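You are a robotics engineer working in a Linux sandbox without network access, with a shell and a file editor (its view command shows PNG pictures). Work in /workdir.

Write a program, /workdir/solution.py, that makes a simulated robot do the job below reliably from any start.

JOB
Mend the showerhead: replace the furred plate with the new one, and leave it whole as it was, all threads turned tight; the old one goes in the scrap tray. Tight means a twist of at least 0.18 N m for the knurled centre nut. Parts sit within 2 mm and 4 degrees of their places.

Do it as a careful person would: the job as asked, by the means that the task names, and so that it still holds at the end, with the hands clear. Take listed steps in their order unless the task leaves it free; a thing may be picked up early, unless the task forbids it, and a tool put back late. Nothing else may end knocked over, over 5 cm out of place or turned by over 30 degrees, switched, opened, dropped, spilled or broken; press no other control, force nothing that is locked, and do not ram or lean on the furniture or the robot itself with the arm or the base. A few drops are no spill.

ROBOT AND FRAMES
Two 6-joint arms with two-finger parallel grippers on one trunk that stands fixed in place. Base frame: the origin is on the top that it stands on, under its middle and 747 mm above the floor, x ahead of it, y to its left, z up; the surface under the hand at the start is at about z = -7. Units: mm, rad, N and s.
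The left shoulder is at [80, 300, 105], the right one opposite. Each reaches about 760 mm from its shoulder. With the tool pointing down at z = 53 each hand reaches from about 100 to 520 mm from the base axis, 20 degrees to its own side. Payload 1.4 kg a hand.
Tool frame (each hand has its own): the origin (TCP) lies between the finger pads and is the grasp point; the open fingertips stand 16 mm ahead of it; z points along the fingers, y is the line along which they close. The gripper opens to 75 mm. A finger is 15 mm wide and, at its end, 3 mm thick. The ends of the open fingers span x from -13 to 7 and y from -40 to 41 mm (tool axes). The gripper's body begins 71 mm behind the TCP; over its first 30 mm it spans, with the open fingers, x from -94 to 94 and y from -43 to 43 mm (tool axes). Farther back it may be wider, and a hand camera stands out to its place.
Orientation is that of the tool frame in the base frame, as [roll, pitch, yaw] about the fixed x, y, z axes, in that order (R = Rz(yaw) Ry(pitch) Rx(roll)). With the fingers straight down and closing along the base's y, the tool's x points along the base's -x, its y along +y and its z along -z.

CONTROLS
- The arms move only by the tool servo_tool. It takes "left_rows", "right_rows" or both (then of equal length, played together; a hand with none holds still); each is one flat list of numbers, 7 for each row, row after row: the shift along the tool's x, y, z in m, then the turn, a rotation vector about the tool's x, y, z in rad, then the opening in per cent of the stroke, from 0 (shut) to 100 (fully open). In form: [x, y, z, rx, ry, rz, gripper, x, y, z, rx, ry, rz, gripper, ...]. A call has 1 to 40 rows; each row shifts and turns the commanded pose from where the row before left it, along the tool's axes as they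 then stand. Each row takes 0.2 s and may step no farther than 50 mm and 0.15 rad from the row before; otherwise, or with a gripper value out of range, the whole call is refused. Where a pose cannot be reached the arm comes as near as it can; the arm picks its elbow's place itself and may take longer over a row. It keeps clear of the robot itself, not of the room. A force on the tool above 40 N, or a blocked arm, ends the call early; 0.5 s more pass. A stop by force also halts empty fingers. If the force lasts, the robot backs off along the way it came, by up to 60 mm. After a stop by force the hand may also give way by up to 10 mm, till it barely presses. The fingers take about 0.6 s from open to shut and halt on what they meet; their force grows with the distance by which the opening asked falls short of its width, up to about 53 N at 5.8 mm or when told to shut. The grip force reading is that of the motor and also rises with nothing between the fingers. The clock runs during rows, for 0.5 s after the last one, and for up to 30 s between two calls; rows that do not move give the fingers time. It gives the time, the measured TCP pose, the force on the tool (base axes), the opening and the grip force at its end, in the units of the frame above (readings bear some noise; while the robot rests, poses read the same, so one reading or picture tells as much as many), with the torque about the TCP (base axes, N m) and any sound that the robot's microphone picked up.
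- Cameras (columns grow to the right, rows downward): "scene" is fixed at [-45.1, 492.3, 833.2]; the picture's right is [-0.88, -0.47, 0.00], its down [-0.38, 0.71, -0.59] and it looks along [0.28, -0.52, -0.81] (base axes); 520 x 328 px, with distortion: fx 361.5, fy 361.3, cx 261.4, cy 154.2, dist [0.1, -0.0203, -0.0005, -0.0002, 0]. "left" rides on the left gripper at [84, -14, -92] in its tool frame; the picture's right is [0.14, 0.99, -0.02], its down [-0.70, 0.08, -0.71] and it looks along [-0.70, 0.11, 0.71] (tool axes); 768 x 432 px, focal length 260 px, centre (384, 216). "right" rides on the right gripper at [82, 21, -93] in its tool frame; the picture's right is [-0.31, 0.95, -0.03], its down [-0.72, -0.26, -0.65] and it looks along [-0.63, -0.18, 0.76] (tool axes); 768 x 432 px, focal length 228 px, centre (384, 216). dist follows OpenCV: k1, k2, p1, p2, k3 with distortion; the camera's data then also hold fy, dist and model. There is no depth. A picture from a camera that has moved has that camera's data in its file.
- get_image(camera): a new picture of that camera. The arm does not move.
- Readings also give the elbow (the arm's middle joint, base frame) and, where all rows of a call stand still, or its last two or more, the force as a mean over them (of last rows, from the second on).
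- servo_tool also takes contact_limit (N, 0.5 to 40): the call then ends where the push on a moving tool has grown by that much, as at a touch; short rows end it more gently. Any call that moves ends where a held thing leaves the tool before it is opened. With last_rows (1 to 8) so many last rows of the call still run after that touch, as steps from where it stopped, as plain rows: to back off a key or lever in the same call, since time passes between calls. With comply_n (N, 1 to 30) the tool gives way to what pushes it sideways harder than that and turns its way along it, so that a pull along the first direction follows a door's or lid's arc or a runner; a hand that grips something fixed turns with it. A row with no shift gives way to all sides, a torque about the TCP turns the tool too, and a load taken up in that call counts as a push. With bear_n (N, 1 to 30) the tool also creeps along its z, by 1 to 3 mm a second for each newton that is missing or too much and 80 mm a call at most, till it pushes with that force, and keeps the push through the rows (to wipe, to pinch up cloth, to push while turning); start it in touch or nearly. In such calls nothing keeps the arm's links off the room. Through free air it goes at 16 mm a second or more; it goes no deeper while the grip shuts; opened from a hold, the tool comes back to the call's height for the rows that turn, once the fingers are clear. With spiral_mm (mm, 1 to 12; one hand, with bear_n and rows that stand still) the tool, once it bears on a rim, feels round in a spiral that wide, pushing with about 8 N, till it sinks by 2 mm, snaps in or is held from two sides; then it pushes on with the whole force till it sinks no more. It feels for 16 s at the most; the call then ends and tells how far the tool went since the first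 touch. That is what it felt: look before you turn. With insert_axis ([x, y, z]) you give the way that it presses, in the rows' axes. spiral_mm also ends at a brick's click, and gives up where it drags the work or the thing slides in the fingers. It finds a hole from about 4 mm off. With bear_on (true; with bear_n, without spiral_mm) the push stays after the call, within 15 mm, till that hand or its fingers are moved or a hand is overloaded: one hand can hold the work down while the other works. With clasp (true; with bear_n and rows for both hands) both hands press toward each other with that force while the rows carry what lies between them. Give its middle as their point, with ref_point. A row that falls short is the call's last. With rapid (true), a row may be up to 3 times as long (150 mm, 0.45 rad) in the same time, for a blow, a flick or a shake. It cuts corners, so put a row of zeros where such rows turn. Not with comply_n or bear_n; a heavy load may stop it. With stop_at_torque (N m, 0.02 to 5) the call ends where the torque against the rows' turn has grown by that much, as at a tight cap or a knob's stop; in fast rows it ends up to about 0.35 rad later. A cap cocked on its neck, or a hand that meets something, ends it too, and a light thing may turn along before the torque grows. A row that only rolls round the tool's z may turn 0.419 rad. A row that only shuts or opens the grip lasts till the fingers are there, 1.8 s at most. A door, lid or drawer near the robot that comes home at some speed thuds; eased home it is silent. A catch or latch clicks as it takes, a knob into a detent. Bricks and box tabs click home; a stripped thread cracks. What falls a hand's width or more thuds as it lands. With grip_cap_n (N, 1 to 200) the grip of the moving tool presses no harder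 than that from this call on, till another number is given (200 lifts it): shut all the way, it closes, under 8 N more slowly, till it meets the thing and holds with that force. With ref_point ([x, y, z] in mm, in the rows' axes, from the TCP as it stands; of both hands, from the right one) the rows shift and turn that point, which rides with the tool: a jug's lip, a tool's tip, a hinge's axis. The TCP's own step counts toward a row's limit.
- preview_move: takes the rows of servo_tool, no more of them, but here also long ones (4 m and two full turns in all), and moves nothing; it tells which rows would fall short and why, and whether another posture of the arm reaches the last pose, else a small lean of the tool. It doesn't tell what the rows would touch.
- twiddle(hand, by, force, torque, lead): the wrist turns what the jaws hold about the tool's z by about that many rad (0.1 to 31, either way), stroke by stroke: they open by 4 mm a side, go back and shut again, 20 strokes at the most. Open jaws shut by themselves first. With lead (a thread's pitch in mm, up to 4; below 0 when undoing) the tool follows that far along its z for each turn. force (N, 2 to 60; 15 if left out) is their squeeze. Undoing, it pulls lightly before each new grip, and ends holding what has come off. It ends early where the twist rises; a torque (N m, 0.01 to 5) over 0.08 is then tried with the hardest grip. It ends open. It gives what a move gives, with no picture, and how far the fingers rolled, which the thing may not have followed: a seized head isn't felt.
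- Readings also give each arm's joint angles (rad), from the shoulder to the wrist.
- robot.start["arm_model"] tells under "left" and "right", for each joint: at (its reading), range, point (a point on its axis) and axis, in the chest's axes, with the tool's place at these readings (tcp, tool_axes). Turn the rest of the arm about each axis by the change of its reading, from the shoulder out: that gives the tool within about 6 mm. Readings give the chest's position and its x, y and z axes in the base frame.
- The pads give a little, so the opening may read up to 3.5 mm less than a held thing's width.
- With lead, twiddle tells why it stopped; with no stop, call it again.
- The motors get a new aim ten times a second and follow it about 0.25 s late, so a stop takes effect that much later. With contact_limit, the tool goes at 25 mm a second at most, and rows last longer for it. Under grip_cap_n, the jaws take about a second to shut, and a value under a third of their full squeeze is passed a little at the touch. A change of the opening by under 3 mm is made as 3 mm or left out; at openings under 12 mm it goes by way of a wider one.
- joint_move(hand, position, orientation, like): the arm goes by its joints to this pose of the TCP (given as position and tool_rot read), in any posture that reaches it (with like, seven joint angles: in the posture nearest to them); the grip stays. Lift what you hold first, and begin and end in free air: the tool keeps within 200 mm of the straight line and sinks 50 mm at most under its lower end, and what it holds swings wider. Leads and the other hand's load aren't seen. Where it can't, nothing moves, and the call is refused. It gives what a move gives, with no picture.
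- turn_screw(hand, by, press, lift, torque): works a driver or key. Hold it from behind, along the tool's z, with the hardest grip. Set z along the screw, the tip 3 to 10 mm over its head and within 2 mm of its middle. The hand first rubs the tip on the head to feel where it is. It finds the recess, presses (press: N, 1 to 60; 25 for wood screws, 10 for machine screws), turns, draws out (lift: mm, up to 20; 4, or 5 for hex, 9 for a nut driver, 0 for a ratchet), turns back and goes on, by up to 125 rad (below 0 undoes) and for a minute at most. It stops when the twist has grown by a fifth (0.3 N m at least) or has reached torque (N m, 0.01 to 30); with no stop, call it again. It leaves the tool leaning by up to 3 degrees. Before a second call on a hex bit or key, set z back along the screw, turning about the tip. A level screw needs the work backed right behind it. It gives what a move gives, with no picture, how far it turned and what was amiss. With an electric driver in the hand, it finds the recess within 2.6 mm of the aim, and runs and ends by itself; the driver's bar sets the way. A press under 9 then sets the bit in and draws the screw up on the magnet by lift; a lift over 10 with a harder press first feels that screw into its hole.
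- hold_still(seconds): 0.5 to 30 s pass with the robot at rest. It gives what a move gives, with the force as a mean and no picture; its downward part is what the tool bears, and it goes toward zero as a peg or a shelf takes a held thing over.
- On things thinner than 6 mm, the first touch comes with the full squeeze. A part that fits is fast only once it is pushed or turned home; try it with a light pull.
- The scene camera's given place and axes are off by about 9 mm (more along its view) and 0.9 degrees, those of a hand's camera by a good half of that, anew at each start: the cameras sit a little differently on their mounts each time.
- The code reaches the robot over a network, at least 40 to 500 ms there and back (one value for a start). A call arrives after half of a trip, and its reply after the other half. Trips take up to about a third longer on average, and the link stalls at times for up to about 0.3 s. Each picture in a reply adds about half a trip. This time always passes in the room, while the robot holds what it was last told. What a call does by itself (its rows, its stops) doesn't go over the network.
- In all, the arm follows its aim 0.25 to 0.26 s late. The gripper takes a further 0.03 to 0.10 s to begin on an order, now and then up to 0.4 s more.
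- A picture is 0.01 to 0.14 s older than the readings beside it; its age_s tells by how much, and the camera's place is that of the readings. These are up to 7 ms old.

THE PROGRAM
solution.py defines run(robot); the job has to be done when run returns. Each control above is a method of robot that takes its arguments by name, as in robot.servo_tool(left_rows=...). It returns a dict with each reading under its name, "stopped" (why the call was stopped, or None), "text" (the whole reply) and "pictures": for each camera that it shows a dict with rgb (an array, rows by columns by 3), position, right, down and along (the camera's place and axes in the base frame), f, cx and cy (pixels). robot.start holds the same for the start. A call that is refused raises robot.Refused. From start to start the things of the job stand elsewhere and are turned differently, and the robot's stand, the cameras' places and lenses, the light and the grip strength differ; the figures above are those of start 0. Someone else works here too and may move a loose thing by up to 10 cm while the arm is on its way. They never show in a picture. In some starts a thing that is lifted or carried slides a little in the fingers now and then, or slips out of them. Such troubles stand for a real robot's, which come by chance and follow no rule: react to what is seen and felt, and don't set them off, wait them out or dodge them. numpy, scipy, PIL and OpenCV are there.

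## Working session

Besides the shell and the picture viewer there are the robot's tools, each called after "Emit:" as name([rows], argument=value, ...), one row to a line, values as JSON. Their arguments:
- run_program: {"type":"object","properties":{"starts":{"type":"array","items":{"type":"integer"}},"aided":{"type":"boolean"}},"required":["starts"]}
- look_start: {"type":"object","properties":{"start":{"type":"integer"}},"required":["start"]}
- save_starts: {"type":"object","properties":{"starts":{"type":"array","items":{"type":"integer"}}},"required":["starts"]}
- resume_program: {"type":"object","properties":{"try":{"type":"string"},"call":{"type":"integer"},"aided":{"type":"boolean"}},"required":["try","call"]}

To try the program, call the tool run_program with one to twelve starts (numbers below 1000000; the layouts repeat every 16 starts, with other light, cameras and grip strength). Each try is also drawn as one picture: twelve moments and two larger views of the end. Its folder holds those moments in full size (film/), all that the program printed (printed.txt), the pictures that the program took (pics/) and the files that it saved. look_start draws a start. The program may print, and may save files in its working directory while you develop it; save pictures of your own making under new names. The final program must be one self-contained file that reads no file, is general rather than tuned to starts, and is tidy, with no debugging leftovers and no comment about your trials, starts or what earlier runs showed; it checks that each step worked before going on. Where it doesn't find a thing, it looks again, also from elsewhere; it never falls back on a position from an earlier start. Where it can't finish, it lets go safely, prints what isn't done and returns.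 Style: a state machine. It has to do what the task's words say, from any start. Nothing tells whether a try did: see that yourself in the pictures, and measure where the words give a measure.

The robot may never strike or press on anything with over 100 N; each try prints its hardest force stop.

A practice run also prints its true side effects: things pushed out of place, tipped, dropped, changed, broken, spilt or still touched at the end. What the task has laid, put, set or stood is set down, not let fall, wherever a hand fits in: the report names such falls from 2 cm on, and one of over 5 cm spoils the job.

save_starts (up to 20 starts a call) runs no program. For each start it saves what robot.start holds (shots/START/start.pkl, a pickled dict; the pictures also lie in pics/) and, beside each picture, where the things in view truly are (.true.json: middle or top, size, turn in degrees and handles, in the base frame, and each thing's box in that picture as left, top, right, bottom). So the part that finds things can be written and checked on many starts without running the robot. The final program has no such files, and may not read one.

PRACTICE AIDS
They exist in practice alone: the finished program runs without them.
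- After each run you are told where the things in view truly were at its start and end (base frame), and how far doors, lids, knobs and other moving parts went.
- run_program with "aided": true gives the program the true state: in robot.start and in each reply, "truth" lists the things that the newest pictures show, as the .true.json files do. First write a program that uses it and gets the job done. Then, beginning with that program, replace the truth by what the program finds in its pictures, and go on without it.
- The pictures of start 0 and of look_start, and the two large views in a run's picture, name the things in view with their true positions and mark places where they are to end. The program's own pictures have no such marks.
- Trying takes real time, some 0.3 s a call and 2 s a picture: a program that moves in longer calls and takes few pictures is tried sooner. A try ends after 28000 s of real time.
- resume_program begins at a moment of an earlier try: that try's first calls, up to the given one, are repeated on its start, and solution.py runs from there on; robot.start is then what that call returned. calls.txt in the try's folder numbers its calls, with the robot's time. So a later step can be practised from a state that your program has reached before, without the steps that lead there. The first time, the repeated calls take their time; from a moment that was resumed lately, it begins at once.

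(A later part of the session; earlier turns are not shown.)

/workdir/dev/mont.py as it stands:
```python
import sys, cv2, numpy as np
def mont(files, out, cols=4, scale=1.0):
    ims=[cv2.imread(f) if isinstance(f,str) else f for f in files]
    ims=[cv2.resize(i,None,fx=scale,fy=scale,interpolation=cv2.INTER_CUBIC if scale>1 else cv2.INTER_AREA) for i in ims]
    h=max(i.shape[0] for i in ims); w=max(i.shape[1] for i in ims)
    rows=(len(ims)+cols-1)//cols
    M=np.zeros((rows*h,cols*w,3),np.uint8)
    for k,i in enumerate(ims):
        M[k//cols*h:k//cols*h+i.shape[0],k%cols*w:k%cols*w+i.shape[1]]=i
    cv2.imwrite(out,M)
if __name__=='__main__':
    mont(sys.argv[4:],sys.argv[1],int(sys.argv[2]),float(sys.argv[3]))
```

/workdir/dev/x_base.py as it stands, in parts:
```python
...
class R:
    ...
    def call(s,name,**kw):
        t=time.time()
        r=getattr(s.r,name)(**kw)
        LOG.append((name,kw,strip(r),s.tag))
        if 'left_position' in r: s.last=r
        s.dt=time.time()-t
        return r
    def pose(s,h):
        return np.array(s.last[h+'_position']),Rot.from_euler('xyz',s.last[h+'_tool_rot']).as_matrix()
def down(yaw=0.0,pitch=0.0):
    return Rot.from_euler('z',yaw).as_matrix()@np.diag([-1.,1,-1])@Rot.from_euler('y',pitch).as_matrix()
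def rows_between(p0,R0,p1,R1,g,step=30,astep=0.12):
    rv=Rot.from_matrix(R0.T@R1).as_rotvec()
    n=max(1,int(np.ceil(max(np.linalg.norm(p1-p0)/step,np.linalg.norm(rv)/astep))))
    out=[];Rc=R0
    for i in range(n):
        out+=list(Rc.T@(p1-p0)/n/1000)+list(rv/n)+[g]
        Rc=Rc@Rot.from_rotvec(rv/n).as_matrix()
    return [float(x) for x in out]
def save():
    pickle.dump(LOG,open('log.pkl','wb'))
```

```bash
cd /workdir; cat >> dev/x_base.py <<'E'
np.set_printoptions(precision=2,suppress=True,linewidth=200)
def show(r,h,o,label=''):
    p1,R1=r.pose(h)
    extra={k:v for k,v in o.items() if not k.startswith(('left_','right_','chest','left joints','right joints')) and k not in('text','time','truth','pictures') and v is not None}
    print(label,'t',o['time'],'dt%.0f'%r.dt,p1,np.degrees(Rot.from_matrix(R1@down().T).as_euler('xyz')),'F',o[h+'_contact_force'],'T',o[h+'_torque'],'w',o[h+'_gripper_width'],o[h+'_grasp_force'],extra)
def mv(r,h,p,Rm,g=100,n=1,quiet=False,step=30,**kw):
    for i in range(n):
        p0,R0=r.pose(h)
        o=r.call('servo_tool',**{h+'_rows':rows_between(p0,R0,np.array(p,float),Rm,g,step)},**kw)
    if not quiet: show(r,h,o,'mv')
    return o
def grip(r,h,g,**kw):
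    o=r.call('servo_tool',**{h+'_rows':[0,0,0,0,0,0,g]*2},**kw); show(r,h,o,'grip'); return o
def pic(r,c): return r.call('get_image',camera=c)
E
cat > dev/x1.py <<'E'
def run(robot):
    r=R(robot)
    try:
        head=np.array([253,119,77.])
        h='left'
        mv(r,h,[300,200,150],down(-0.3))
        mv(r,h,[280,20,140],down(0),n=2)
        mv(r,'right',[280,-250,150],down(0.8))
        mv(r,'right',[280,-110,150],down(1.57,0.4),n=2); pic(r,'right')
        mv(r,'right',[280,-110,90],down(1.57,0.6),n=2); pic(r,'right')
        mv(r,h,[280,20,140],down(-0.7),n=2); pic(r,'right')
        mv(r,h,[280,20,140],down(-1.57),n=2); pic(r,'right')
        grip(r,h,0); pic(r,'right'); pic(r,'left')
        grip(r,h,40); pic(r,'left')
        mv(r,'right',[280,-250,150],down(0.8))
        Rm=down(-0.73)
        mv(r,h,head+[0,0,60],Rm,n=2,g=70)
        mv(r,h,head+[0,0,7],Rm,n=2,g=70); pic(r,h)
        grip(r,h,0,grip_cap_n=10); pic(r,h)
        grip(r,h,0,grip_cap_n=200)
        for i in range(4):
            o=r.call('twiddle',hand=h,by=-6.28,force=30,lead=-1.5); show(r,h,o,'tw'); print([l for l in o['text'].split('\n') if not l.startswith(('left_','right_','chest'))]); pic(r,h)
            if o['left_grasp_force']>5: break
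        p,Rm=r.pose(h)
        mv(r,h,p+[0,0,30],Rm,g=0); pic(r,h)
        mv(r,h,p+[0,0,60],Rm,g=0); pic(r,h)
    finally: save()
E
cat dev/x_base.py dev/x1.py > solution.py
```

```text
(no output)
```

Emit:
run_program(starts=[0], aided=true)

```text
start 0: the program ran to its end; ended at 318 s after 42 calls; force stops 0; side effects: sh nut was turned back after it was tightened; picture: runs/005_start0/film.png
truly, at the start (base frame, mm): new plate middle [214.0, 308.0, 3.0], turned -82.0 degrees; knurled centre nut middle [253.0, 119.0, 77.0], turned -91.0 degrees; furred plate middle [253.0, 119.0, 58.0], turned -83.0 degrees; scrap tray top [239.0, -238.0, -3.0], turned -117.0 degrees; scrap tray middle [239.0, -238.0, 5.0], turned -117.0 degrees; polishing cloth middle [657.0, -396.0, 3.0], turned -89.0 degrees; leaflet middle [548.0, 10.0, 136.0], turned -92.0 degrees; cream cleaner middle [496.0, 650.0, 95.0], turned -58.0 degrees
truly, at the end (base frame, mm): new plate middle [214.0, 308.0, 3.0], turned -82.0 degrees; knurled centre nut middle [253.0, 119.0, 78.0], turned 56.0 degrees; furred plate middle [253.0, 119.0, 58.0], turned -74.0 degrees; scrap tray top [239.0, -238.0, -3.0], turned -117.0 degrees; scrap tray middle [239.0, -238.0, 5.0], turned -117.0 degrees; leaflet middle [548.0, 10.0, 136.0], turned -92.0 degrees; polishing cloth middle [657.0, -396.0, 3.0], turned -89.0 degrees
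06, -0.02, -0.01] w 75.0 0.0 {'right hand out of reach, approached as far as the arm can': 'row 1 (row 1: the arm would meet the other arm; short by 18.0 mm and 0.122 rad)'}
mv t 14.4 dt0 [280.3  19.8 140.7] [-0.09 -0.29 -0.61] F [1.9, -1.1, 0.3] T [0.02, 0.04, 0.02] w 75.0 0.1 {'left hand out of reach, approached as far as the arm can': 'row 1 (row 1: the arm would meet the other arm; short by 0.0 mm and 0.122 rad)'}
mv t 16.7 dt0 [280.3  19.8 140.7] [-0.09 -0.29 -0.61] F [0.4, -0.7, 1.4] T [-0.01, 0.0, 0.03] w 75.0 0.1 {'left hand out of reach, approached as far as the arm can': 'row 1 (row 1: the arm would meet the other arm; short by 0.0 mm and 0.122 rad)'}
grip t 18.8 dt1 [280.   20.1 140.8] [ 0.02 -0.17 -0.61] F [-1.4, 1.5, -1.1] T [-0.06, 0.02, 0.01] w 0.0 37.2 {}
grip t 20.9 dt1 [280.   20.1 140.8] [ 0.02 -0.17 -0.61] F [-1.6, 1.7, -0.9] T [-0.05, 0.02, 0.03] w 30.0 0.1 {}
mv t 22.7 dt1 [ 281.2 -250.   149.8] [-0.32  0.97 46.27] F [3.0, 1.5, 1.5] T [-0.02, 0.04, -0.02] w 75.0 0.1 {}
mv t 25.7 dt1 [253.2 119.2 136.8] [  0.21   0.11 -41.97] F [1.1, -2.5, 1.5] T [0.05, -0.02, 0.05] w 52.0 0.1 {}
mv t 27.8 dt0 [253.6 118.6  86.1] [ -0.32  -0.69 -41.69] F [0.1, 0.0, 0.4] T [0.04, -0.03, 0.06] w 52.0 0.2 {}
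grip t 30.8 dt2 [253.  119.3  83.8] [ -0.44  -0.17 -41.86] F [0.7, -1.3, 1.4] T [0.04, 0.02, -0.01] w 32.4 7.4 {}
grip t 32.9 dt2 [252.7 119.4  83.9] [ -0.44  -0.06 -41.86] F [-1.8, 1.4, 1.1] T [0.2, -0.07, -0.03] w 31.7 51.2 {}
tw t 99.6 dt43 [255.5 119.1  84.1] [-0.61  0.52 62.6 ] F [0.1, -0.8, 0.2] T [-0.01, 0.01, 0.02] w 75.0 0.1 {'fingers rolled': -2.304, 'strokes': 4}
['time: 99.6', 'fingers rolled: -2.304', 'strokes: 4']
tw t 172.3 dt44 [258.1 120.5  73. ] [-1.41  1.26 84.2 ] F [-0.9, -0.4, 0.8] T [0.0, -0.05, 0.02] w 75.0 0.0 {'fingers rolled': -0.052, 'strokes': 3}
['time: 172.3', 'fingers rolled: -0.052', 'strokes: 3']
tw t 242.7 dt46 [263.4 123.1  73.4] [-1.81  2.12 85.69] F [-0.3, -0.5, 1.5] T [0.04, -0.03, 0.0] w 74.8 0.0 {'fingers rolled': -0.052, 'strokes': 3}
['time: 242.7', 'fingers rolled: -0.052', 'strokes: 3']
tw t 314.0 dt53 [262.1 128.2  72.9] [-1.01  2.69 86.84] F [0.9, -0.4, 1.5] T [0.02, -0.05, 0.03] w 75.0 0.1 {'fingers rolled': -0.052, 'strokes': 3}
['time: 314.0', 'fingers rolled: -0.052', 'strokes: 3']
mv t 315.9 dt1 [256.  141.5  91.4] [ 1.41 -1.09 87.41] F [-1.0, 4.2, -2.5] T [-0.06, -0.06, -0.03] w 0.0 37.5 {}
mv t 317.6 dt1 [264.5 119.6 137.7] [-1.47  4.87 86.49] F [3.1, -0.4, -0.4] T [0.05, 0.02, -0.03] w 0.0 37.9 {}
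```

```bash
cd /workdir; cat runs/005_start0/calls.txt | cut -c1-150 | tail -22; ls runs/005_start0/pics/*.png | xargs -n1 basename | tr '\n' ' '; cd runs/005_start0/pics; python3 /workdir/dev/mont.py /workdir/dev/m1.png 2 1.0 $(ls *right.png | sed -n '2p;6p') $(ls *left.png | sed -n '2p;5p;6p;7p')
```

```text
21 21.2 s get_image
22 22.7 s servo_tool
23 24.7 s servo_tool
24 25.7 s servo_tool
25 26.8 s servo_tool
26 27.8 s servo_tool
27 28.1 s get_image
28 30.8 s servo_tool
29 31.1 s get_image
30 32.9 s servo_tool
31 99.6 s twiddle
32 100.0 s get_image
33 172.3 s twiddle
34 172.6 s get_image
35 242.7 s twiddle
36 243.0 s get_image
37 314.0 s twiddle
38 314.3 s get_image
39 315.9 s servo_tool
40 316.2 s get_image
41 317.6 s servo_tool
42 317.9 s get_image
000_left.png 000_right.png 000_scene.png 008_right.png 011_right.png 015_right.png 018_right.png 021_right.png 022_left.png 024_left.png 031_left.png 034_left.png 038_left.png 041_left.png 044_left.png 047_left.png 049_left.png 051_left.png 
```

View /workdir/dev/m1.png

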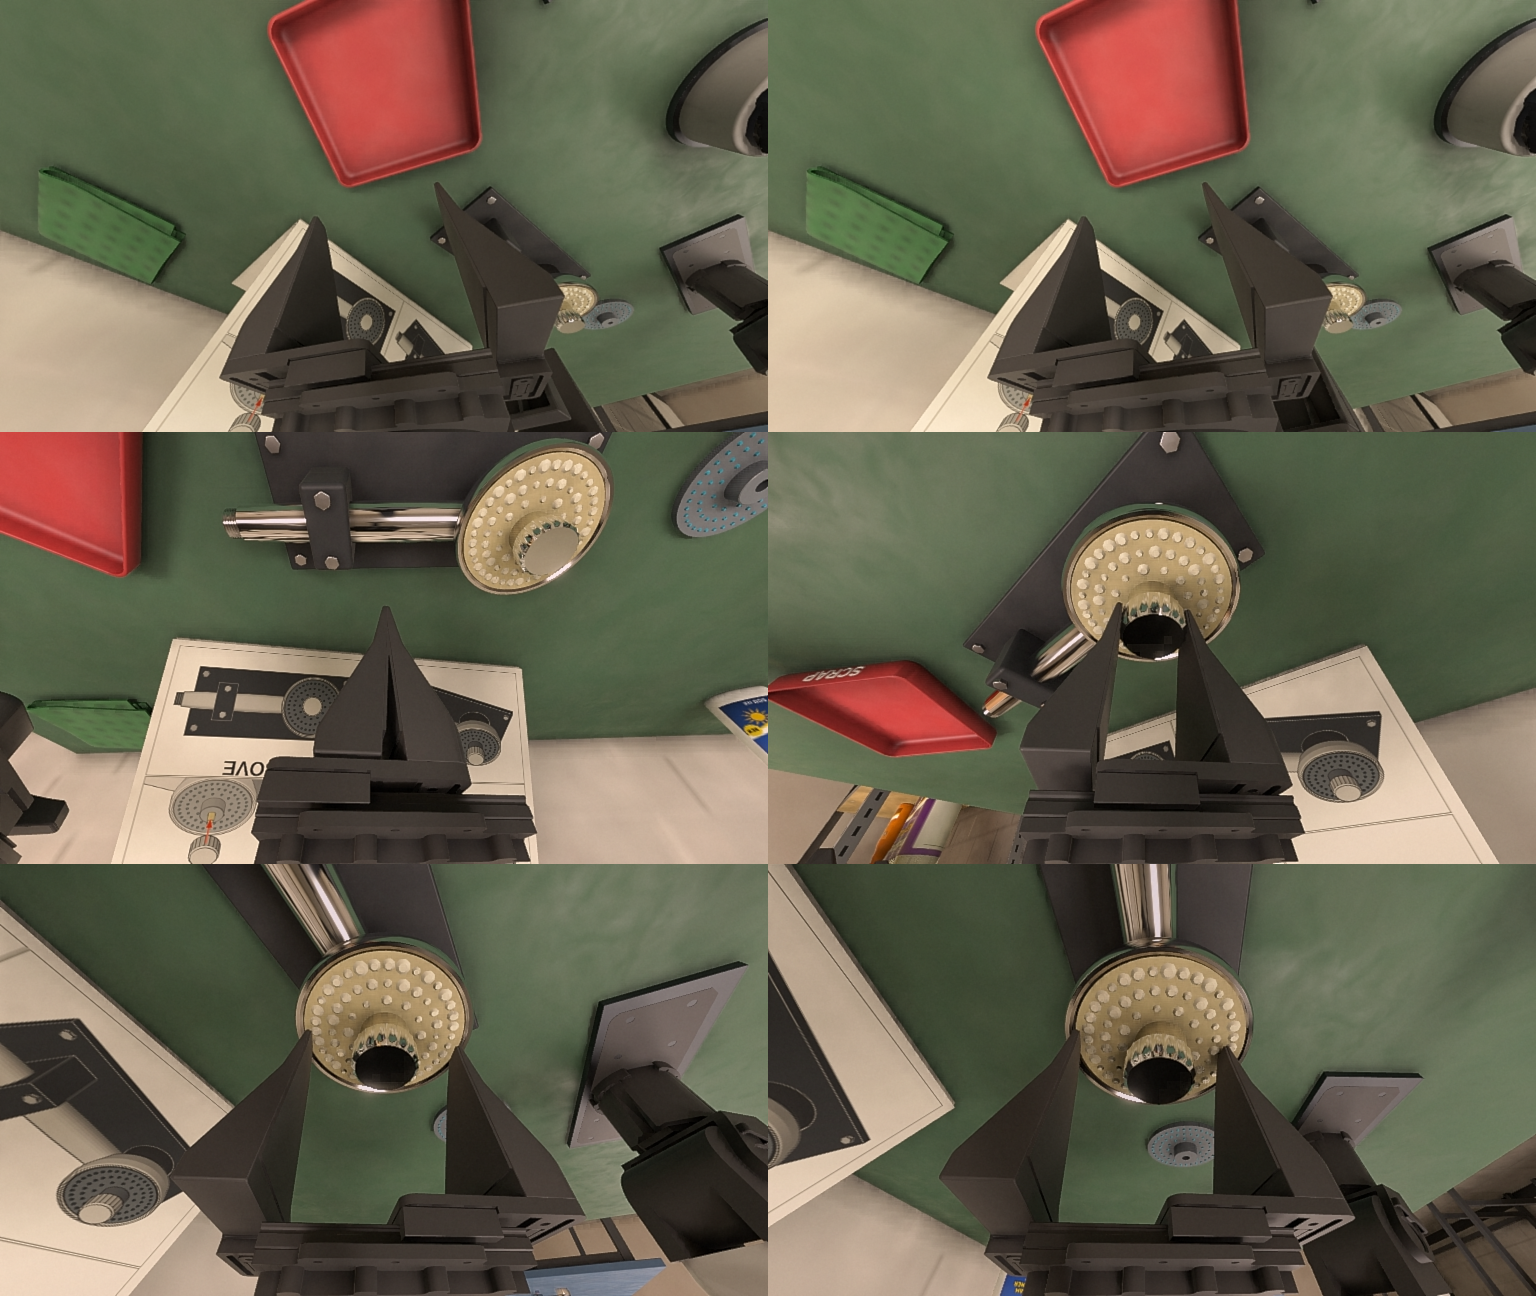

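```bash
cd /workdir; cat >> dev/x_base.py <<'E'
def tru(o,names=('knurled centre nut',)):
    for t in o['truth']:
        if t['name'] in names and 'centre' in t: print('   TRUE',{k:v for k,v in t.items() if k not in('box','size')})
def roll(r,h,a,g,dz=0,st=0.15,**kw):
    n=int(np.ceil(abs(a)/st))
    o=r.call('servo_tool',**{h+'_rows':[0,0,dz/n/1000,0,0,a/n,g]*n},**kw); show(r,h,o,'roll'); return o
E
cat > dev/x1.py <<'E'
def run(robot):
    r=R(robot)
    try:
        head=np.array([253,119,77.])
        h='left'
        mv(r,'right',[300,-420,140],down(-0.4))
        grip(r,h,60)
        z=84
        for k in range(7):
            roll(r,h,1.4 if k==0 else 2.8,60,st=0.3)
            mv(r,h,[253,119,z],down(-0.73-1.4),g=60)
            grip(r,h,0,grip_cap_n=200 if k==0 else 20)
            if k==0:
                for i in range(8): roll(r,h,-0.05,0)
                roll(r,h,-2.4,0,dz=-0.5)
            else: roll(r,h,-2.8,0,dz=-0.7)
            p,Rm=r.pose(h)
            o=mv(r,h,p+[0,0,6],Rm,g=0)
            tru(pic(r,h))
            if r.pose(h)[0][2]-p[2]>4: break
            grip(r,h,60)
            z+=0.7
        p,Rm=r.pose(h)
        mv(r,h,p+[0,0,30],Rm,g=0,contact_limit=10); tru(pic(r,h))
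    finally: save()
E
cat dev/x_base.py dev/x1.py > solution.py
```

```text
(no output)
```

Emit:
resume_program(try="005_start0", call=30, aided=true)

```text
start 0: the program ran to its end; ended at 141 s after 61 calls; force stops 0; side effects: the hand isn't clear of sh nut; sh nut was turned back after it was tightened; picture: runs/006_start0/film.png
truly, at the start (base frame, mm): new plate middle [214.0, 308.0, 3.0], turned -82.0 degrees; knurled centre nut middle [253.0, 119.0, 77.0], turned -91.0 degrees; furred plate middle [253.0, 119.0, 58.0], turned -83.0 degrees; scrap tray top [239.0, -238.0, -3.0], turned -117.0 degrees; scrap tray middle [239.0, -238.0, 5.0], turned -117.0 degrees; polishing cloth middle [657.0, -396.0, 3.0], turned -89.0 degrees; leaflet middle [548.0, 10.0, 136.0], turned -92.0 degrees; cream cleaner middle [496.0, 650.0, 95.0], turned -58.0 degrees
truly, at the end (base frame, mm): new plate middle [214.0, 308.0, 3.0], turned -82.0 degrees; knurled centre nut middle [253.0, 119.0, 81.0], turned -52.0 degrees; furred plate middle [253.0, 119.0, 58.0], turned -83.0 degrees; scrap tray top [239.0, -238.0, -3.0], turned -117.0 degrees; scrap tray middle [239.0, -238.0, 5.0], turned -117.0 degrees; leaflet middle [548.0, 10.0, 136.0], turned -92.0 degrees; polishing cloth middle [657.0, -396.0, 3.0], turned -89.0 degrees
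42] F [2.8, -2.1, 1.7] T [0.05, 0.02, 0.01] w 44.7 0.0 {}
grip t 103.3 dt2 [252.8 119.1  87.9] [  -0.09   -0.17 -122.42] F [1.5, -2.1, 1.3] T [0.09, 0.11, 0.02] w 32.3 15.9 {}
roll t 107.9 dt4 [256.1 119.7  87.9] [ 0.09 -0.69 37.1 ] F [1.3, -2.5, 1.0] T [0.04, -0.09, -0.09] w 32.0 16.1 {}
mv t 108.9 dt1 [254.6 119.9  88. ] [ 0.21 -0.57 37.51] F [-0.9, 0.8, -3.6] T [-0.11, -0.03, -0.12] w 32.0 16.2 {}
   TRUE {'name': 'knurled centre nut', 'centre': [253.0, 119.0, 80.0], 'yaw': -11.0, 'tilt': 0, 'foot_top_z': [72.0, 88.0]}
grip t 111.1 dt1 [255.9 119.8  87.7] [ 0.09 -0.8  37.68] F [0.5, 0.0, 0.5] T [0.0, 0.03, 0.01] w 45.0 0.1 {}
roll t 113.9 dt1 [254.1 120.5  93.4] [  -0.09   -0.11 -122.3 ] F [3.5, -2.6, 1.2] T [0.03, 0.07, 0.03] w 45.0 0.1 {}
mv t 114.9 dt1 [253.3 117.9  89.6] [   0.26   -0.29 -122.65] F [1.7, -1.2, 1.1] T [0.04, 0.02, -0.02] w 45.0 0.0 {}
grip t 116.8 dt1 [251.6 117.8  89.4] [   0.21   -0.17 -122.42] F [1.8, -0.8, 1.3] T [-0.02, 0.07, -0.02] w 32.5 15.9 {}
roll t 121.5 dt4 [256.6 120.   89.7] [-0.21 -1.6  37.51] F [4.6, -1.8, 2.9] T [0.05, -0.01, -0.08] w 32.4 15.5 {}
mv t 122.6 dt1 [256.1 120.5  89.9] [-0.09 -1.6  37.68] F [-2.0, 1.8, -2.9] T [0.0, -0.06, -0.03] w 32.3 15.5 {}
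   TRUE {'name': 'knurled centre nut', 'centre': [253.0, 119.0, 80.0], 'yaw': 148.0, 'tilt': 0, 'foot_top_z': [72.0, 88.0]}
grip t 124.3 dt1 [254.4 118.3  91.2] [-0.38 -0.69 37.73] F [0.2, -1.0, -0.9] T [0.04, -0.09, -0.02] w 45.3 0.1 {}
roll t 127.1 dt1 [252.  118.8  93.7] [  -0.03    0.   -121.79] F [1.0, 0.3, -0.3] T [0.03, 0.0, 0.05] w 45.3 0.0 {}
mv t 128.2 dt0 [252.2 118.9  89.3] [   0.09   -0.11 -122.07] F [-0.9, -1.3, 0.5] T [0.01, 0.01, 0.05] w 45.3 0.1 {}
grip t 130.4 dt1 [252.5 119.3  88.8] [   0.32   -0.11 -122.42] F [2.6, -1.9, -0.2] T [0.08, 0.0, 0.01] w 32.8 15.9 {}
roll t 135.4 dt4 [256.  119.4  88.6] [-0.03 -0.69 37.51] F [3.6, -3.3, 2.0] T [0.25, 0.15, 0.03] w 32.8 16.2 {}
mv t 136.9 dt1 [254.5 119.1  88.6] [ 0.21 -0.69 37.51] F [0.4, 0.1, -3.1] T [0.02, -0.04, -0.05] w 32.8 15.5 {}
   TRUE {'name': 'knurled centre nut', 'centre': [253.0, 119.0, 81.0], 'yaw': -52.0, 'tilt': 0, 'foot_top_z': [73.0, 89.0]}
grip t 138.7 dt1 [252.3 120.3  89. ] [ 0.61 -0.52 37.51] F [-0.7, 0.1, -1.9] T [0.01, -0.07, 0.0] w 44.8 0.1 {}
mv t 140.9 dt1 [251.3 119.3 120.3] [ 0.38  0.11 37.68] F [1.9, 0.8, -1.6] T [-0.04, -0.01, -0.03] w 19.3 0.1 {}
   TRUE {'name': 'knurled centre nut', 'centre': [253.0, 119.0, 81.0], 'yaw': -52.0, 'tilt': 0, 'foot_top_z': [73.0, 89.0]}
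```

```bash
cd /workdir; head -22 runs/006_start0/printed.txt | cut -c1-170; grep TRUE runs/006_start0/printed.txt | cut -c40-; cd runs/006_start0/pics; python3 -c "
import cv2,sys,glob
sys.path.insert(0,'/workdir/dev')
from mont import mont
f=sorted(glob.glob('*left.png'))
mont([cv2.imread(x)[60:260,280:480] for x in f[-3:]],'/workdir/dev/m1.png',3,3)"
```

```text
mv t 35.9 dt5 [ 298.5 -417.4  139.4] [  0.09   0.11 -22.32] F [-3.8, 2.3, -2.9] T [-0.04, 0.02, 0.0] w 75.0 0.0 {}
grip t 37.3 dt1 [253.2 118.8  83.6] [ -0.38  -0.29 -41.92] F [0.0, -0.1, 0.7] T [0.0, -0.03, 0.03] w 44.7 0.1 {}
roll t 39.1 dt1 [254.9 121.7  82.8] [  -0.49   -0.34 -121.21] F [2.2, -1.8, 0.7] T [0.0, 0.02, 0.04] w 44.7 0.2 {}
mv t 40.1 dt0 [252.  119.4  82. ] [  -0.38   -0.23 -122.3 ] F [1.3, -0.5, 0.3] T [0.0, -0.01, 0.04] w 44.7 0.0 {}
grip t 41.4 dt1 [252.7 119.   82. ] [  -0.09   -0.11 -122.42] F [2.1, -1.6, 1.1] T [0.05, 0.06, 0.02] w 32.3 52.4 {}
roll t 42.4 dt1 [252.4 119.3  82. ] [  -0.03    0.   -120.58] F [1.4, 3.9, 0.1] T [0.18, 0.55, -0.1] w 32.3 52.8 {}
roll t 43.5 dt1 [252.9 119.4  81.9] [   0.09    0.11 -118.12] F [-0.2, 2.0, -0.1] T [0.09, 0.42, -0.06] w 32.3 52.7 {}
roll t 44.5 dt1 [252.5 119.   81.9] [   0.21    0.17 -115.31] F [-0.4, 2.5, 0.0] T [0.05, 0.48, -0.05] w 32.3 53.2 {}
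roll t 45.5 dt1 [253.2 120.   81.9] [   0.26    0.23 -112.28] F [-2.5, 3.3, -0.8] T [0.0, 0.06, -0.02] w 32.3 52.6 {}
roll t 46.5 dt1 [253.2 119.9  82. ] [   0.32    0.11 -109.81] F [1.2, -1.5, 0.9] T [0.33, 0.44, -0.07] w 32.3 52.7 {}
roll t 47.4 dt1 [253.2 120.1  82. ] [   0.21    0.17 -106.72] F [-0.3, 1.4, -0.2] T [0.14, 0.38, -0.04] w 32.3 53.1 {}
roll t 48.5 dt1 [253.2 120.   82. ] [   0.32    0.11 -104.03] F [-1.5, 4.2, 0.6] T [0.02, 0.35, -0.08] w 32.3 53.1 {}
roll t 49.5 dt1 [252.9 119.6  81.9] [   0.44    0.   -101.1 ] F [-0.7, 2.4, -0.1] T [0.12, 0.52, -0.08] w 32.3 53.0 {}
roll t 53.7 dt5 [255.2 119.   81.8] [-0.03 -0.97 37.1 ] F [2.1, -3.0, -0.5] T [0.11, -0.03, 0.01] w 32.2 53.3 {}
mv t 54.7 dt1 [254.3 119.5  82.1] [ 0.32 -0.92 37.1 ] F [1.8, 0.1, -4.2] T [-0.09, 0.02, -0.08] w 32.2 52.7 {}
   TRUE {'name': 'knurled centre nut', 'centre': [253.0, 119.0, 78.0], 'yaw': 69.0, 'tilt': 0, 'foot_top_z': [70.0, 85.0]}
grip t 56.3 dt1 [250.8 120.2  84.8] [ 0.89 -0.17 37.28] F [0.7, -0.1, -1.0] T [0.0, -0.06, -0.03] w 45.2 0.1 {}
roll t 59.1 dt1 [253.  118.1  88.8] [  -0.02    0.06 -122.48] F [3.8, -2.8, 2.0] T [0.02, 0.0, 0.07] w 45.2 0.2 {}
mv t 60.1 dt1 [251.9 120.   84.5] [  -0.02    0.06 -122.42] F [3.2, -2.1, 1.4] T [0.05, 0.04, 0.01] w 45.2 0.1 {}
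grip t 62.3 dt2 [252.7 119.3  84.2] [   0.21    0.11 -122.48] F [1.1, -0.7, -0.6] T [-0.02, -0.08, -0.07] w 32.0 15.9 {}
roll t 66.9 dt6 [255.4 119.3  84.2] [-0.21 -0.92 37.1 ] F [2.2, -2.8, 1.0] T [0.1, -0.07, -0.11] w 32.0 15.7 {}
mv t 67.8 dt2 [254.6 120.   84.6] [-0.02 -0.8  37.51] F [-1.1, -1.0, -5.3] T [-0.05, -0.19, -0.04] w 32.0 15.7 {}
'centre': [253.0, 119.0, 78.0], 'yaw': 69.0, 'tilt': 0, 'foot_top_z': [70.0, 85.0]}
'centre': [253.0, 119.0, 78.0], 'yaw': -130.0, 'tilt': 0, 'foot_top_z': [70.0, 86.0]}
'centre': [253.0, 119.0, 79.0], 'yaw': 28.0, 'tilt': 0, 'foot_top_z': [71.0, 87.0]}
'centre': [253.0, 119.0, 79.0], 'yaw': -173.0, 'tilt': 0, 'foot_top_z': [71.0, 87.0]}
'centre': [253.0, 119.0, 80.0], 'yaw': -11.0, 'tilt': 0, 'foot_top_z': [72.0, 88.0]}
'centre': [253.0, 119.0, 80.0], 'yaw': 148.0, 'tilt': 0, 'foot_top_z': [72.0, 88.0]}
'centre': [253.0, 119.0, 81.0], 'yaw': -52.0, 'tilt': 0, 'foot_top_z': [73.0, 89.0]}
'centre': [253.0, 119.0, 81.0], 'yaw': -52.0, 'tilt': 0, 'foot_top_z': [73.0, 89.0]}
```

View /workdir/dev/m1.png

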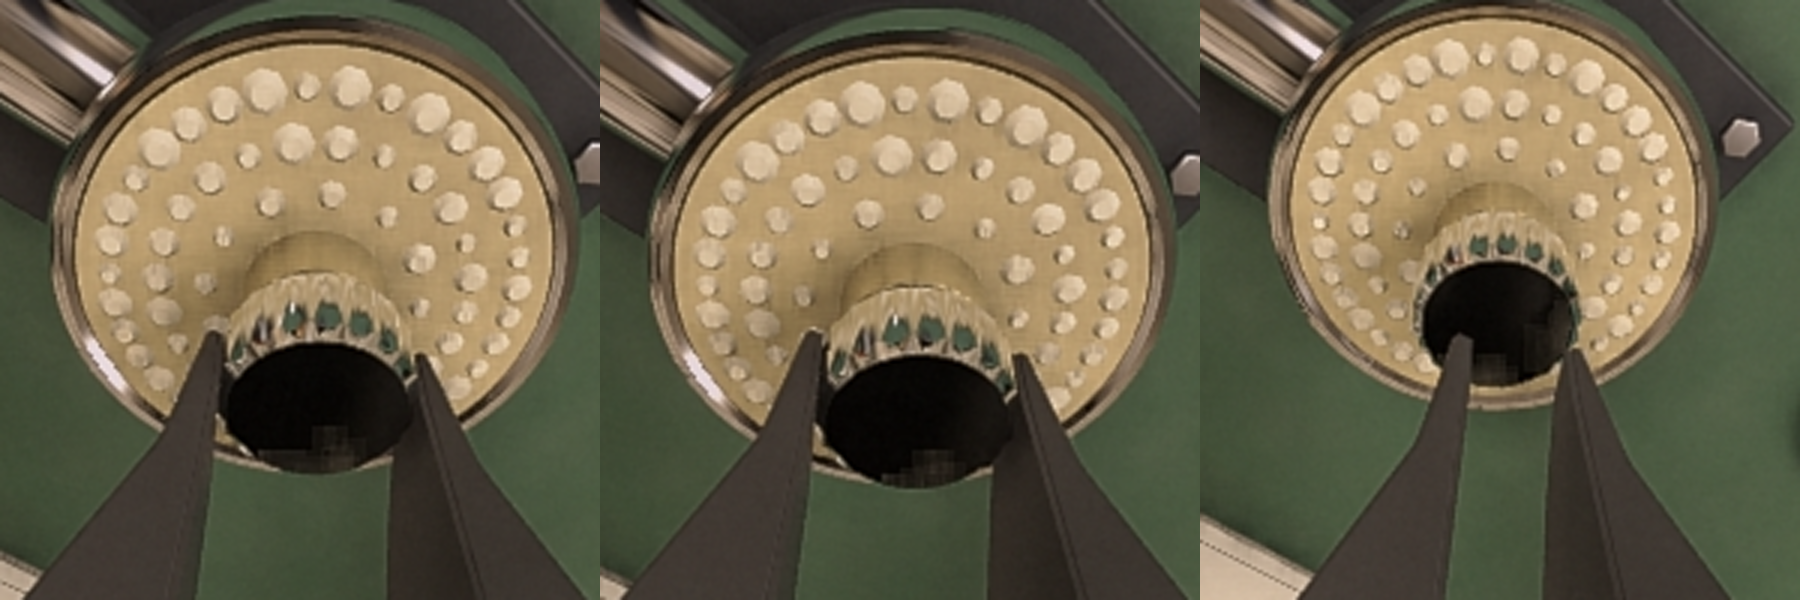

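```bash
cd /workdir; tail -3 runs/006_start0/calls.txt; cat > dev/x1.py <<'E'
def run(robot):
    r=R(robot)
    try:
        h='left'
        z=89
        grip(r,h,60)
        mv(r,h,[253,119,z],down(-0.73+1.4),g=60)
        for k in range(8):
            roll(r,h,2.8,60,st=0.3)
            mv(r,h,[253,119,z],down(-0.73-1.4),g=60,quiet=True)
            grip(r,h,0,grip_cap_n=30)
            roll(r,h,-2.8,0,dz=-0.7,st=0.25)
            p,Rm=r.pose(h)
            o=mv(r,h,p+[0,0,10],Rm,g=0)
            tru(pic(r,h))
            if r.pose(h)[0][2]-p[2]>4: break
            o=r.call('servo_tool',left_rows=[0,0,0.01,0,0,0,0])
            grip(r,h,60)
            z+=0.56
        p,Rm=r.pose(h)
        mv(r,h,p+[0,0,20],Rm,g=0,contact_limit=10); tru(pic(r,h))
        Rm=down(-0.73)
        mv(r,h,[253,119,130],Rm,g=0); tru(pic(r,h))
        mv(r,h,[350,240,130],Rm,g=0); tru(pic(r,h))
        mv(r,h,[350,240,30],Rm,g=0,n=2); tru(pic(r,h))
        mv(r,h,[350,240,0],Rm,g=0,contact_limit=4,step=3); tru(pic(r,h))
        grip(r,h,0)
        grip(r,h,70)
        mv(r,h,[350,240,60],Rm,g=70); tru(pic(r,h))
        mv(r,h,[350,240,130],Rm,g=70)
        mv(r,h,[253,119,120],Rm,g=70,n=2); pic(r,h)
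        mv(r,h,[253,119,72],Rm,g=70,n=2); pic(r,h)
        grip(r,h,0,grip_cap_n=30); pic(r,h)
        mv(r,h,[253,119,110],Rm,g=0,step=5); tru(pic(r,h),['furred plate'])
        mv(r,h,[253,119,140],Rm,g=0); tru(pic(r,h),['furred plate'])
        mv(r,h,[293,83,140],Rm,g=0); tru(pic(r,h),['furred plate'])
        mv(r,h,[370,360,130],down(0),g=0)
        mv(r,h,[370,360,30],down(0),g=0,n=2)
        mv(r,h,[370,360,0],down(0),g=0,contact_limit=4,step=3)
        grip(r,h,70)
        mv(r,h,[370,360,60],down(0),g=100); tru(pic(r,h),['furred plate'])
        mv(r,h,[350,240,130],Rm)
        mv(r,h,[253,119,120],Rm); pic(r,h)
        mv(r,h,[253,119,100],Rm); pic(r,h)
        mv(r,h,[225,145,100],Rm); pic(r,h)
        mv(r,h,[214,308,100],down(0)); pic(r,h)
        mv(r,h,[214,308,45],down(0)); pic(r,h)
    finally: save()
E
cat dev/x_base.py dev/x1.py > solution.py
```

```text
89 138.7 s servo_tool
90 140.9 s servo_tool
91 141.2 s get_image
```

Emit:
resume_program(try="006_start0", call=91, aided=true)

```text
start 0: the program ran to its end; ended at 288 s after 104 calls; force stops 0; side effects: none; picture: runs/007_start0/film.png
truly, at the start (base frame, mm): new plate middle [214.0, 308.0, 3.0], turned -82.0 degrees; knurled centre nut middle [253.0, 119.0, 77.0], turned -91.0 degrees; furred plate middle [253.0, 119.0, 58.0], turned -83.0 degrees; scrap tray top [239.0, -238.0, -3.0], turned -117.0 degrees; scrap tray middle [239.0, -238.0, 5.0], turned -117.0 degrees; polishing cloth middle [657.0, -396.0, 3.0], turned -89.0 degrees; leaflet middle [548.0, 10.0, 136.0], turned -92.0 degrees; cream cleaner middle [496.0, 650.0, 95.0], turned -58.0 degrees
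truly, at the end (base frame, mm): new plate middle [214.0, 308.0, 3.0], turned -82.0 degrees; knurled centre nut middle [351.0, 242.0, 1.0], turned -96.0 degrees; furred plate middle [370.0, 359.0, 3.0], turned -42.0 degrees; scrap tray top [239.0, -238.0, -3.0], turned -117.0 degrees; scrap tray middle [239.0, -238.0, 5.0], turned -117.0 degrees; polishing cloth middle [657.0, -396.0, 3.0], turned -89.0 degrees; leaflet middle [548.0, 10.0, 136.0], turned -92.0 degrees; cream cleaner middle [496.0, 650.0, 95.0], turned -58.0 degrees
[ -0.03   0.92 -41.69] F [-1.1, 1.5, -3.0] T [-0.08, 0.04, 0.02] w 26.4 31.1 {}
   TRUE {'name': 'furred plate', 'centre': [253.0, 119.0, 84.0], 'yaw': -83.0, 'tilt': 1, 'foot_top_z': [74.0, 95.0]}
mv t 264.0 dt1 [251.  118.8 141.8] [  0.26   0.69 -42.2 ] F [1.7, -0.7, -1.4] T [-0.05, -0.02, 0.02] w 26.4 30.5 {}
   TRUE {'name': 'furred plate', 'centre': [251.0, 118.0, 127.0], 'yaw': -84.0, 'tilt': 1, 'foot_top_z': [116.0, 138.0]}
mv t 265.6 dt1 [291.4  83.7 146.5] [  0.09  -0.97 -41.69] F [-5.2, 4.5, -4.4] T [-0.05, -0.01, 0.05] w 26.4 30.8 {}
   TRUE {'name': 'furred plate', 'centre': [291.0, 82.0, 132.0], 'yaw': -84.0, 'tilt': 1, 'foot_top_z': [121.0, 143.0]}
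mv t 268.8 dt2 [373.1 361.8 127.4] [0.61 0.23 0.09] F [-6.3, -2.0, -4.3] T [0.04, -0.03, 0.07] w 26.4 31.3 {}
mv t 271.3 dt1 [369.8 359.3  29.1] [-0.21  0.23  0.09] F [0.6, -1.4, 0.9] T [0.03, 0.06, 0.02] w 26.4 30.7 {}
mv t 273.5 dt2 [370.5 359.5  16.6] [-0.09  0.23  0.03] F [1.0, 0.8, 0.9] T [-0.04, 0.01, -0.01] w 26.4 31.1 {'stopped': "stopped in row 7 (left hand): the force on the tool changed by as much as was asked; the commanded pose now lies on the row's line, as far along as the tool got", 'stopped in row 7 (left hand)': "the force on the tool changed by as much as was asked; the commanded pose now lies on the row's line, as far along as the tool got"}
grip t 274.8 dt1 [369.2 359.2  16.7] [-0.21  0.52  0.02] F [0.1, -0.5, -0.2] T [0.05, -0.02, 0.02] w 52.4 0.0 {}
mv t 276.0 dt0 [368.4 359.6  53.7] [-0.21  0.8  -0.09] F [-2.1, -1.5, -1.4] T [0.03, -0.04, 0.05] w 75.0 0.1 {}
   TRUE {'name': 'furred plate', 'centre': [370.0, 359.0, 3.0], 'yaw': -42.0, 'tilt': 0, 'foot_top_z': [-7.0, 13.0]}
mv t 278.6 dt1 [348.1 239.  127.7] [ -0.03   0.   -41.4 ] F [-2.4, 2.8, -3.5] T [-0.09, -0.08, 0.02] w 75.0 0.1 {}
mv t 280.6 dt1 [252.5 122.4 124.3] [  0.09   0.   -42.38] F [3.4, -1.4, 2.4] T [-0.02, 0.11, -0.02] w 75.0 0.0 {}
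mv t 282.0 dt0 [254.7 118.3 103.8] [  0.09  -1.32 -41.92] F [1.2, -0.3, 1.6] T [-0.01, 0.05, -0.01] w 75.0 0.1 {}
mv t 283.6 dt1 [226.5 143.3  98.1] [  0.32   0.69 -41.52] F [4.1, -3.4, 1.3] T [0.01, 0.03, -0.07] w 75.0 0.0 {}
mv t 286.2 dt1 [215.7 308.9  99.2] [ 0.49 -0.11 -0.09] F [1.6, 0.5, 0.0] T [0.05, -0.06, 0.03] w 75.0 0.0 {}
mv t 287.9 dt1 [212.1 309.7  63.1] [ 0.09 -0.29 -0.09] F [1.1, -1.1, 1.7] T [-0.01, 0.03, 0.05] w 75.0 0.1 {'left hand out of reach, approached as far as the arm can': "row 2 (row 2: the arm would meet the robot's body; short by 15.0 mm and 0.0 rad)"}
```

```bash
cd /workdir; grep -A1 -B1 "TRUE.*nut" runs/007_start0/printed.txt | grep -v -e '^--' -e '^grip' | cut -c1-150 | sed "s/'name': 'knurled centre nut', //"; cd runs/007_start0/pics; python3 -c "
import cv2,sys,glob
sys.path.insert(0,'/workdir/dev')
from mont import mont
f=sorted(glob.glob('*left.png'));print(f[-20:])
mont([cv2.imread(x)[20:260,264:504] for x in f[-20:]],'/workdir/dev/m1.png',5,1.6)"
```

```text
mv t 153.5 dt1 [254.5 120.1  89.3] [ 0.61 -0.4  37.28] F [-0.6, -0.1, -4.8] T [0.01, 0.09, -0.09] w 31.8 30.6 {}
   TRUE {'centre': [253.0, 119.0, 81.0], 'yaw': 109.0, 'tilt': 0, 'foot_top_z': [74.0, 89.0]}
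mv t 166.6 dt1 [254.8 120.6  89.4] [ 0.49 -0.69 37.28] F [-0.8, -1.0, -7.9] T [0.08, 0.05, -0.06] w 32.0 30.8 {}
   TRUE {'centre': [253.0, 119.0, 82.0], 'yaw': -94.0, 'tilt': 0, 'foot_top_z': [74.0, 90.0]}
mv t 179.6 dt1 [253.7 119.7  90.5] [ 0.38 -0.69 37.79] F [-0.9, -1.6, -8.1] T [0.08, 0.09, -0.05] w 32.5 26.0 {}
   TRUE {'centre': [253.0, 119.0, 83.0], 'yaw': 66.0, 'tilt': 0, 'foot_top_z': [75.0, 90.0]}
mv t 193.2 dt1 [253.8 119.7  90.7] [ 0.32 -0.69 37.56] F [-2.2, 1.4, -8.3] T [0.01, -0.04, -0.05] w 31.9 31.1 {}
   TRUE {'centre': [253.0, 119.0, 83.0], 'yaw': -132.0, 'tilt': 0, 'foot_top_z': [75.0, 91.0]}
mv t 206.0 dt2 [255.2 120.2  91.1] [ 0.49 -0.8  37.1 ] F [2.5, -1.9, -5.0] T [-0.34, -0.15, -0.05] w 31.8 30.2 {}
   TRUE {'centre': [253.0, 119.0, 84.0], 'yaw': 23.0, 'tilt': 0, 'foot_top_z': [76.0, 91.0]}
mv t 218.5 dt1 [254.5 120.6  92.6] [ 0.21 -1.09 37.62] F [-2.6, 0.8, -9.4] T [0.06, -0.07, -0.01] w 32.5 25.9 {}
   TRUE {'centre': [253.0, 119.0, 84.0], 'yaw': -178.0, 'tilt': 0, 'foot_top_z': [76.0, 92.0]}
mv t 230.9 dt1 [252.5 121.   98.9] [ 0.61 -0.17 37.51] F [0.2, -0.8, -3.4] T [0.02, -0.06, -0.03] w 32.3 26.0 {}
   TRUE {'centre': [251.0, 120.0, 91.0], 'yaw': -17.0, 'tilt': 0, 'foot_top_z': [83.0, 99.0]}
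mv t 232.9 dt1 [252.1 120.3 118.6] [ 0.61 -0.29 37.91] F [0.4, 0.6, -2.1] T [0.0, -0.03, -0.03] w 32.3 26.1 {}
   TRUE {'centre': [250.0, 120.0, 110.0], 'yaw': -17.0, 'tilt': 0, 'foot_top_z': [102.0, 118.0]}
mv t 236.4 dt3 [253.1 120.7 135.6] [ -0.38  -1.2  -41.17] F [-0.2, 2.7, -1.1] T [0.02, -0.01, 0.01] w 32.3 26.1 {}
   TRUE {'centre': [253.0, 121.0, 127.0], 'yaw': -96.0, 'tilt': 1, 'foot_top_z': [119.0, 135.0]}
mv t 239.0 dt2 [349.6 237.  132. ] [  0.09   0.11 -42.09] F [-0.7, -0.8, -0.7] T [0.03, -0.02, 0.02] w 32.3 25.7 {}
   TRUE {'centre': [349.0, 237.0, 125.0], 'yaw': -97.0, 'tilt': 1, 'foot_top_z': [117.0, 133.0]}
mv t 242.0 dt1 [348.2 240.   26.7] [ -0.09   0.4  -42.03] F [-2.9, 0.3, -0.7] T [0.05, -0.05, -0.03] w 32.3 25.6 {}
   TRUE {'centre': [347.0, 241.0, 20.0], 'yaw': -97.0, 'tilt': 1, 'foot_top_z': [12.0, 28.0]}
mv t 245.0 dt2 [351.2 240.6   9. ] [  0.21  -0.11 -41.8 ] F [0.1, -0.9, 0.2] T [0.04, 0.04, 0.03] w 32.3 25.7 {'stopped': "stopped in row 9 (left hand
   TRUE {'centre': [351.0, 241.0, 2.0], 'yaw': -97.0, 'tilt': 1, 'foot_top_z': [-6.0, 10.0]}
mv t 249.2 dt1 [346.1 241.8  54.9] [ -0.49   1.09 -41.69] F [-0.1, -0.4, -1.9] T [0.0, 0.0, 0.01] w 52.3 0.1 {}
   TRUE {'centre': [351.0, 242.0, 1.0], 'yaw': -96.0, 'tilt': 0, 'foot_top_z': [-7.0, 9.0]}
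mv t 251.1 dt1 [348.  240.3 130.6] [ -0.49   0.11 -41.69] F [-4.0, 0.6, -2.3] T [0.01, -0.08, 0.0] w 52.3 0.0 {}
['171_left.png', '180_left.png', '182_left.png', '184_left.png', '186_left.png', '189_left.png', '192_left.png', '196_left.png', '200_left.png', '204_left.png', '206_left.png', '208_left.png', '210_left.png', '212_left.png', '220_left.png', '223_left.png', '225_left.png', '227_left.png', '230_left.png', '232_left.png']
```

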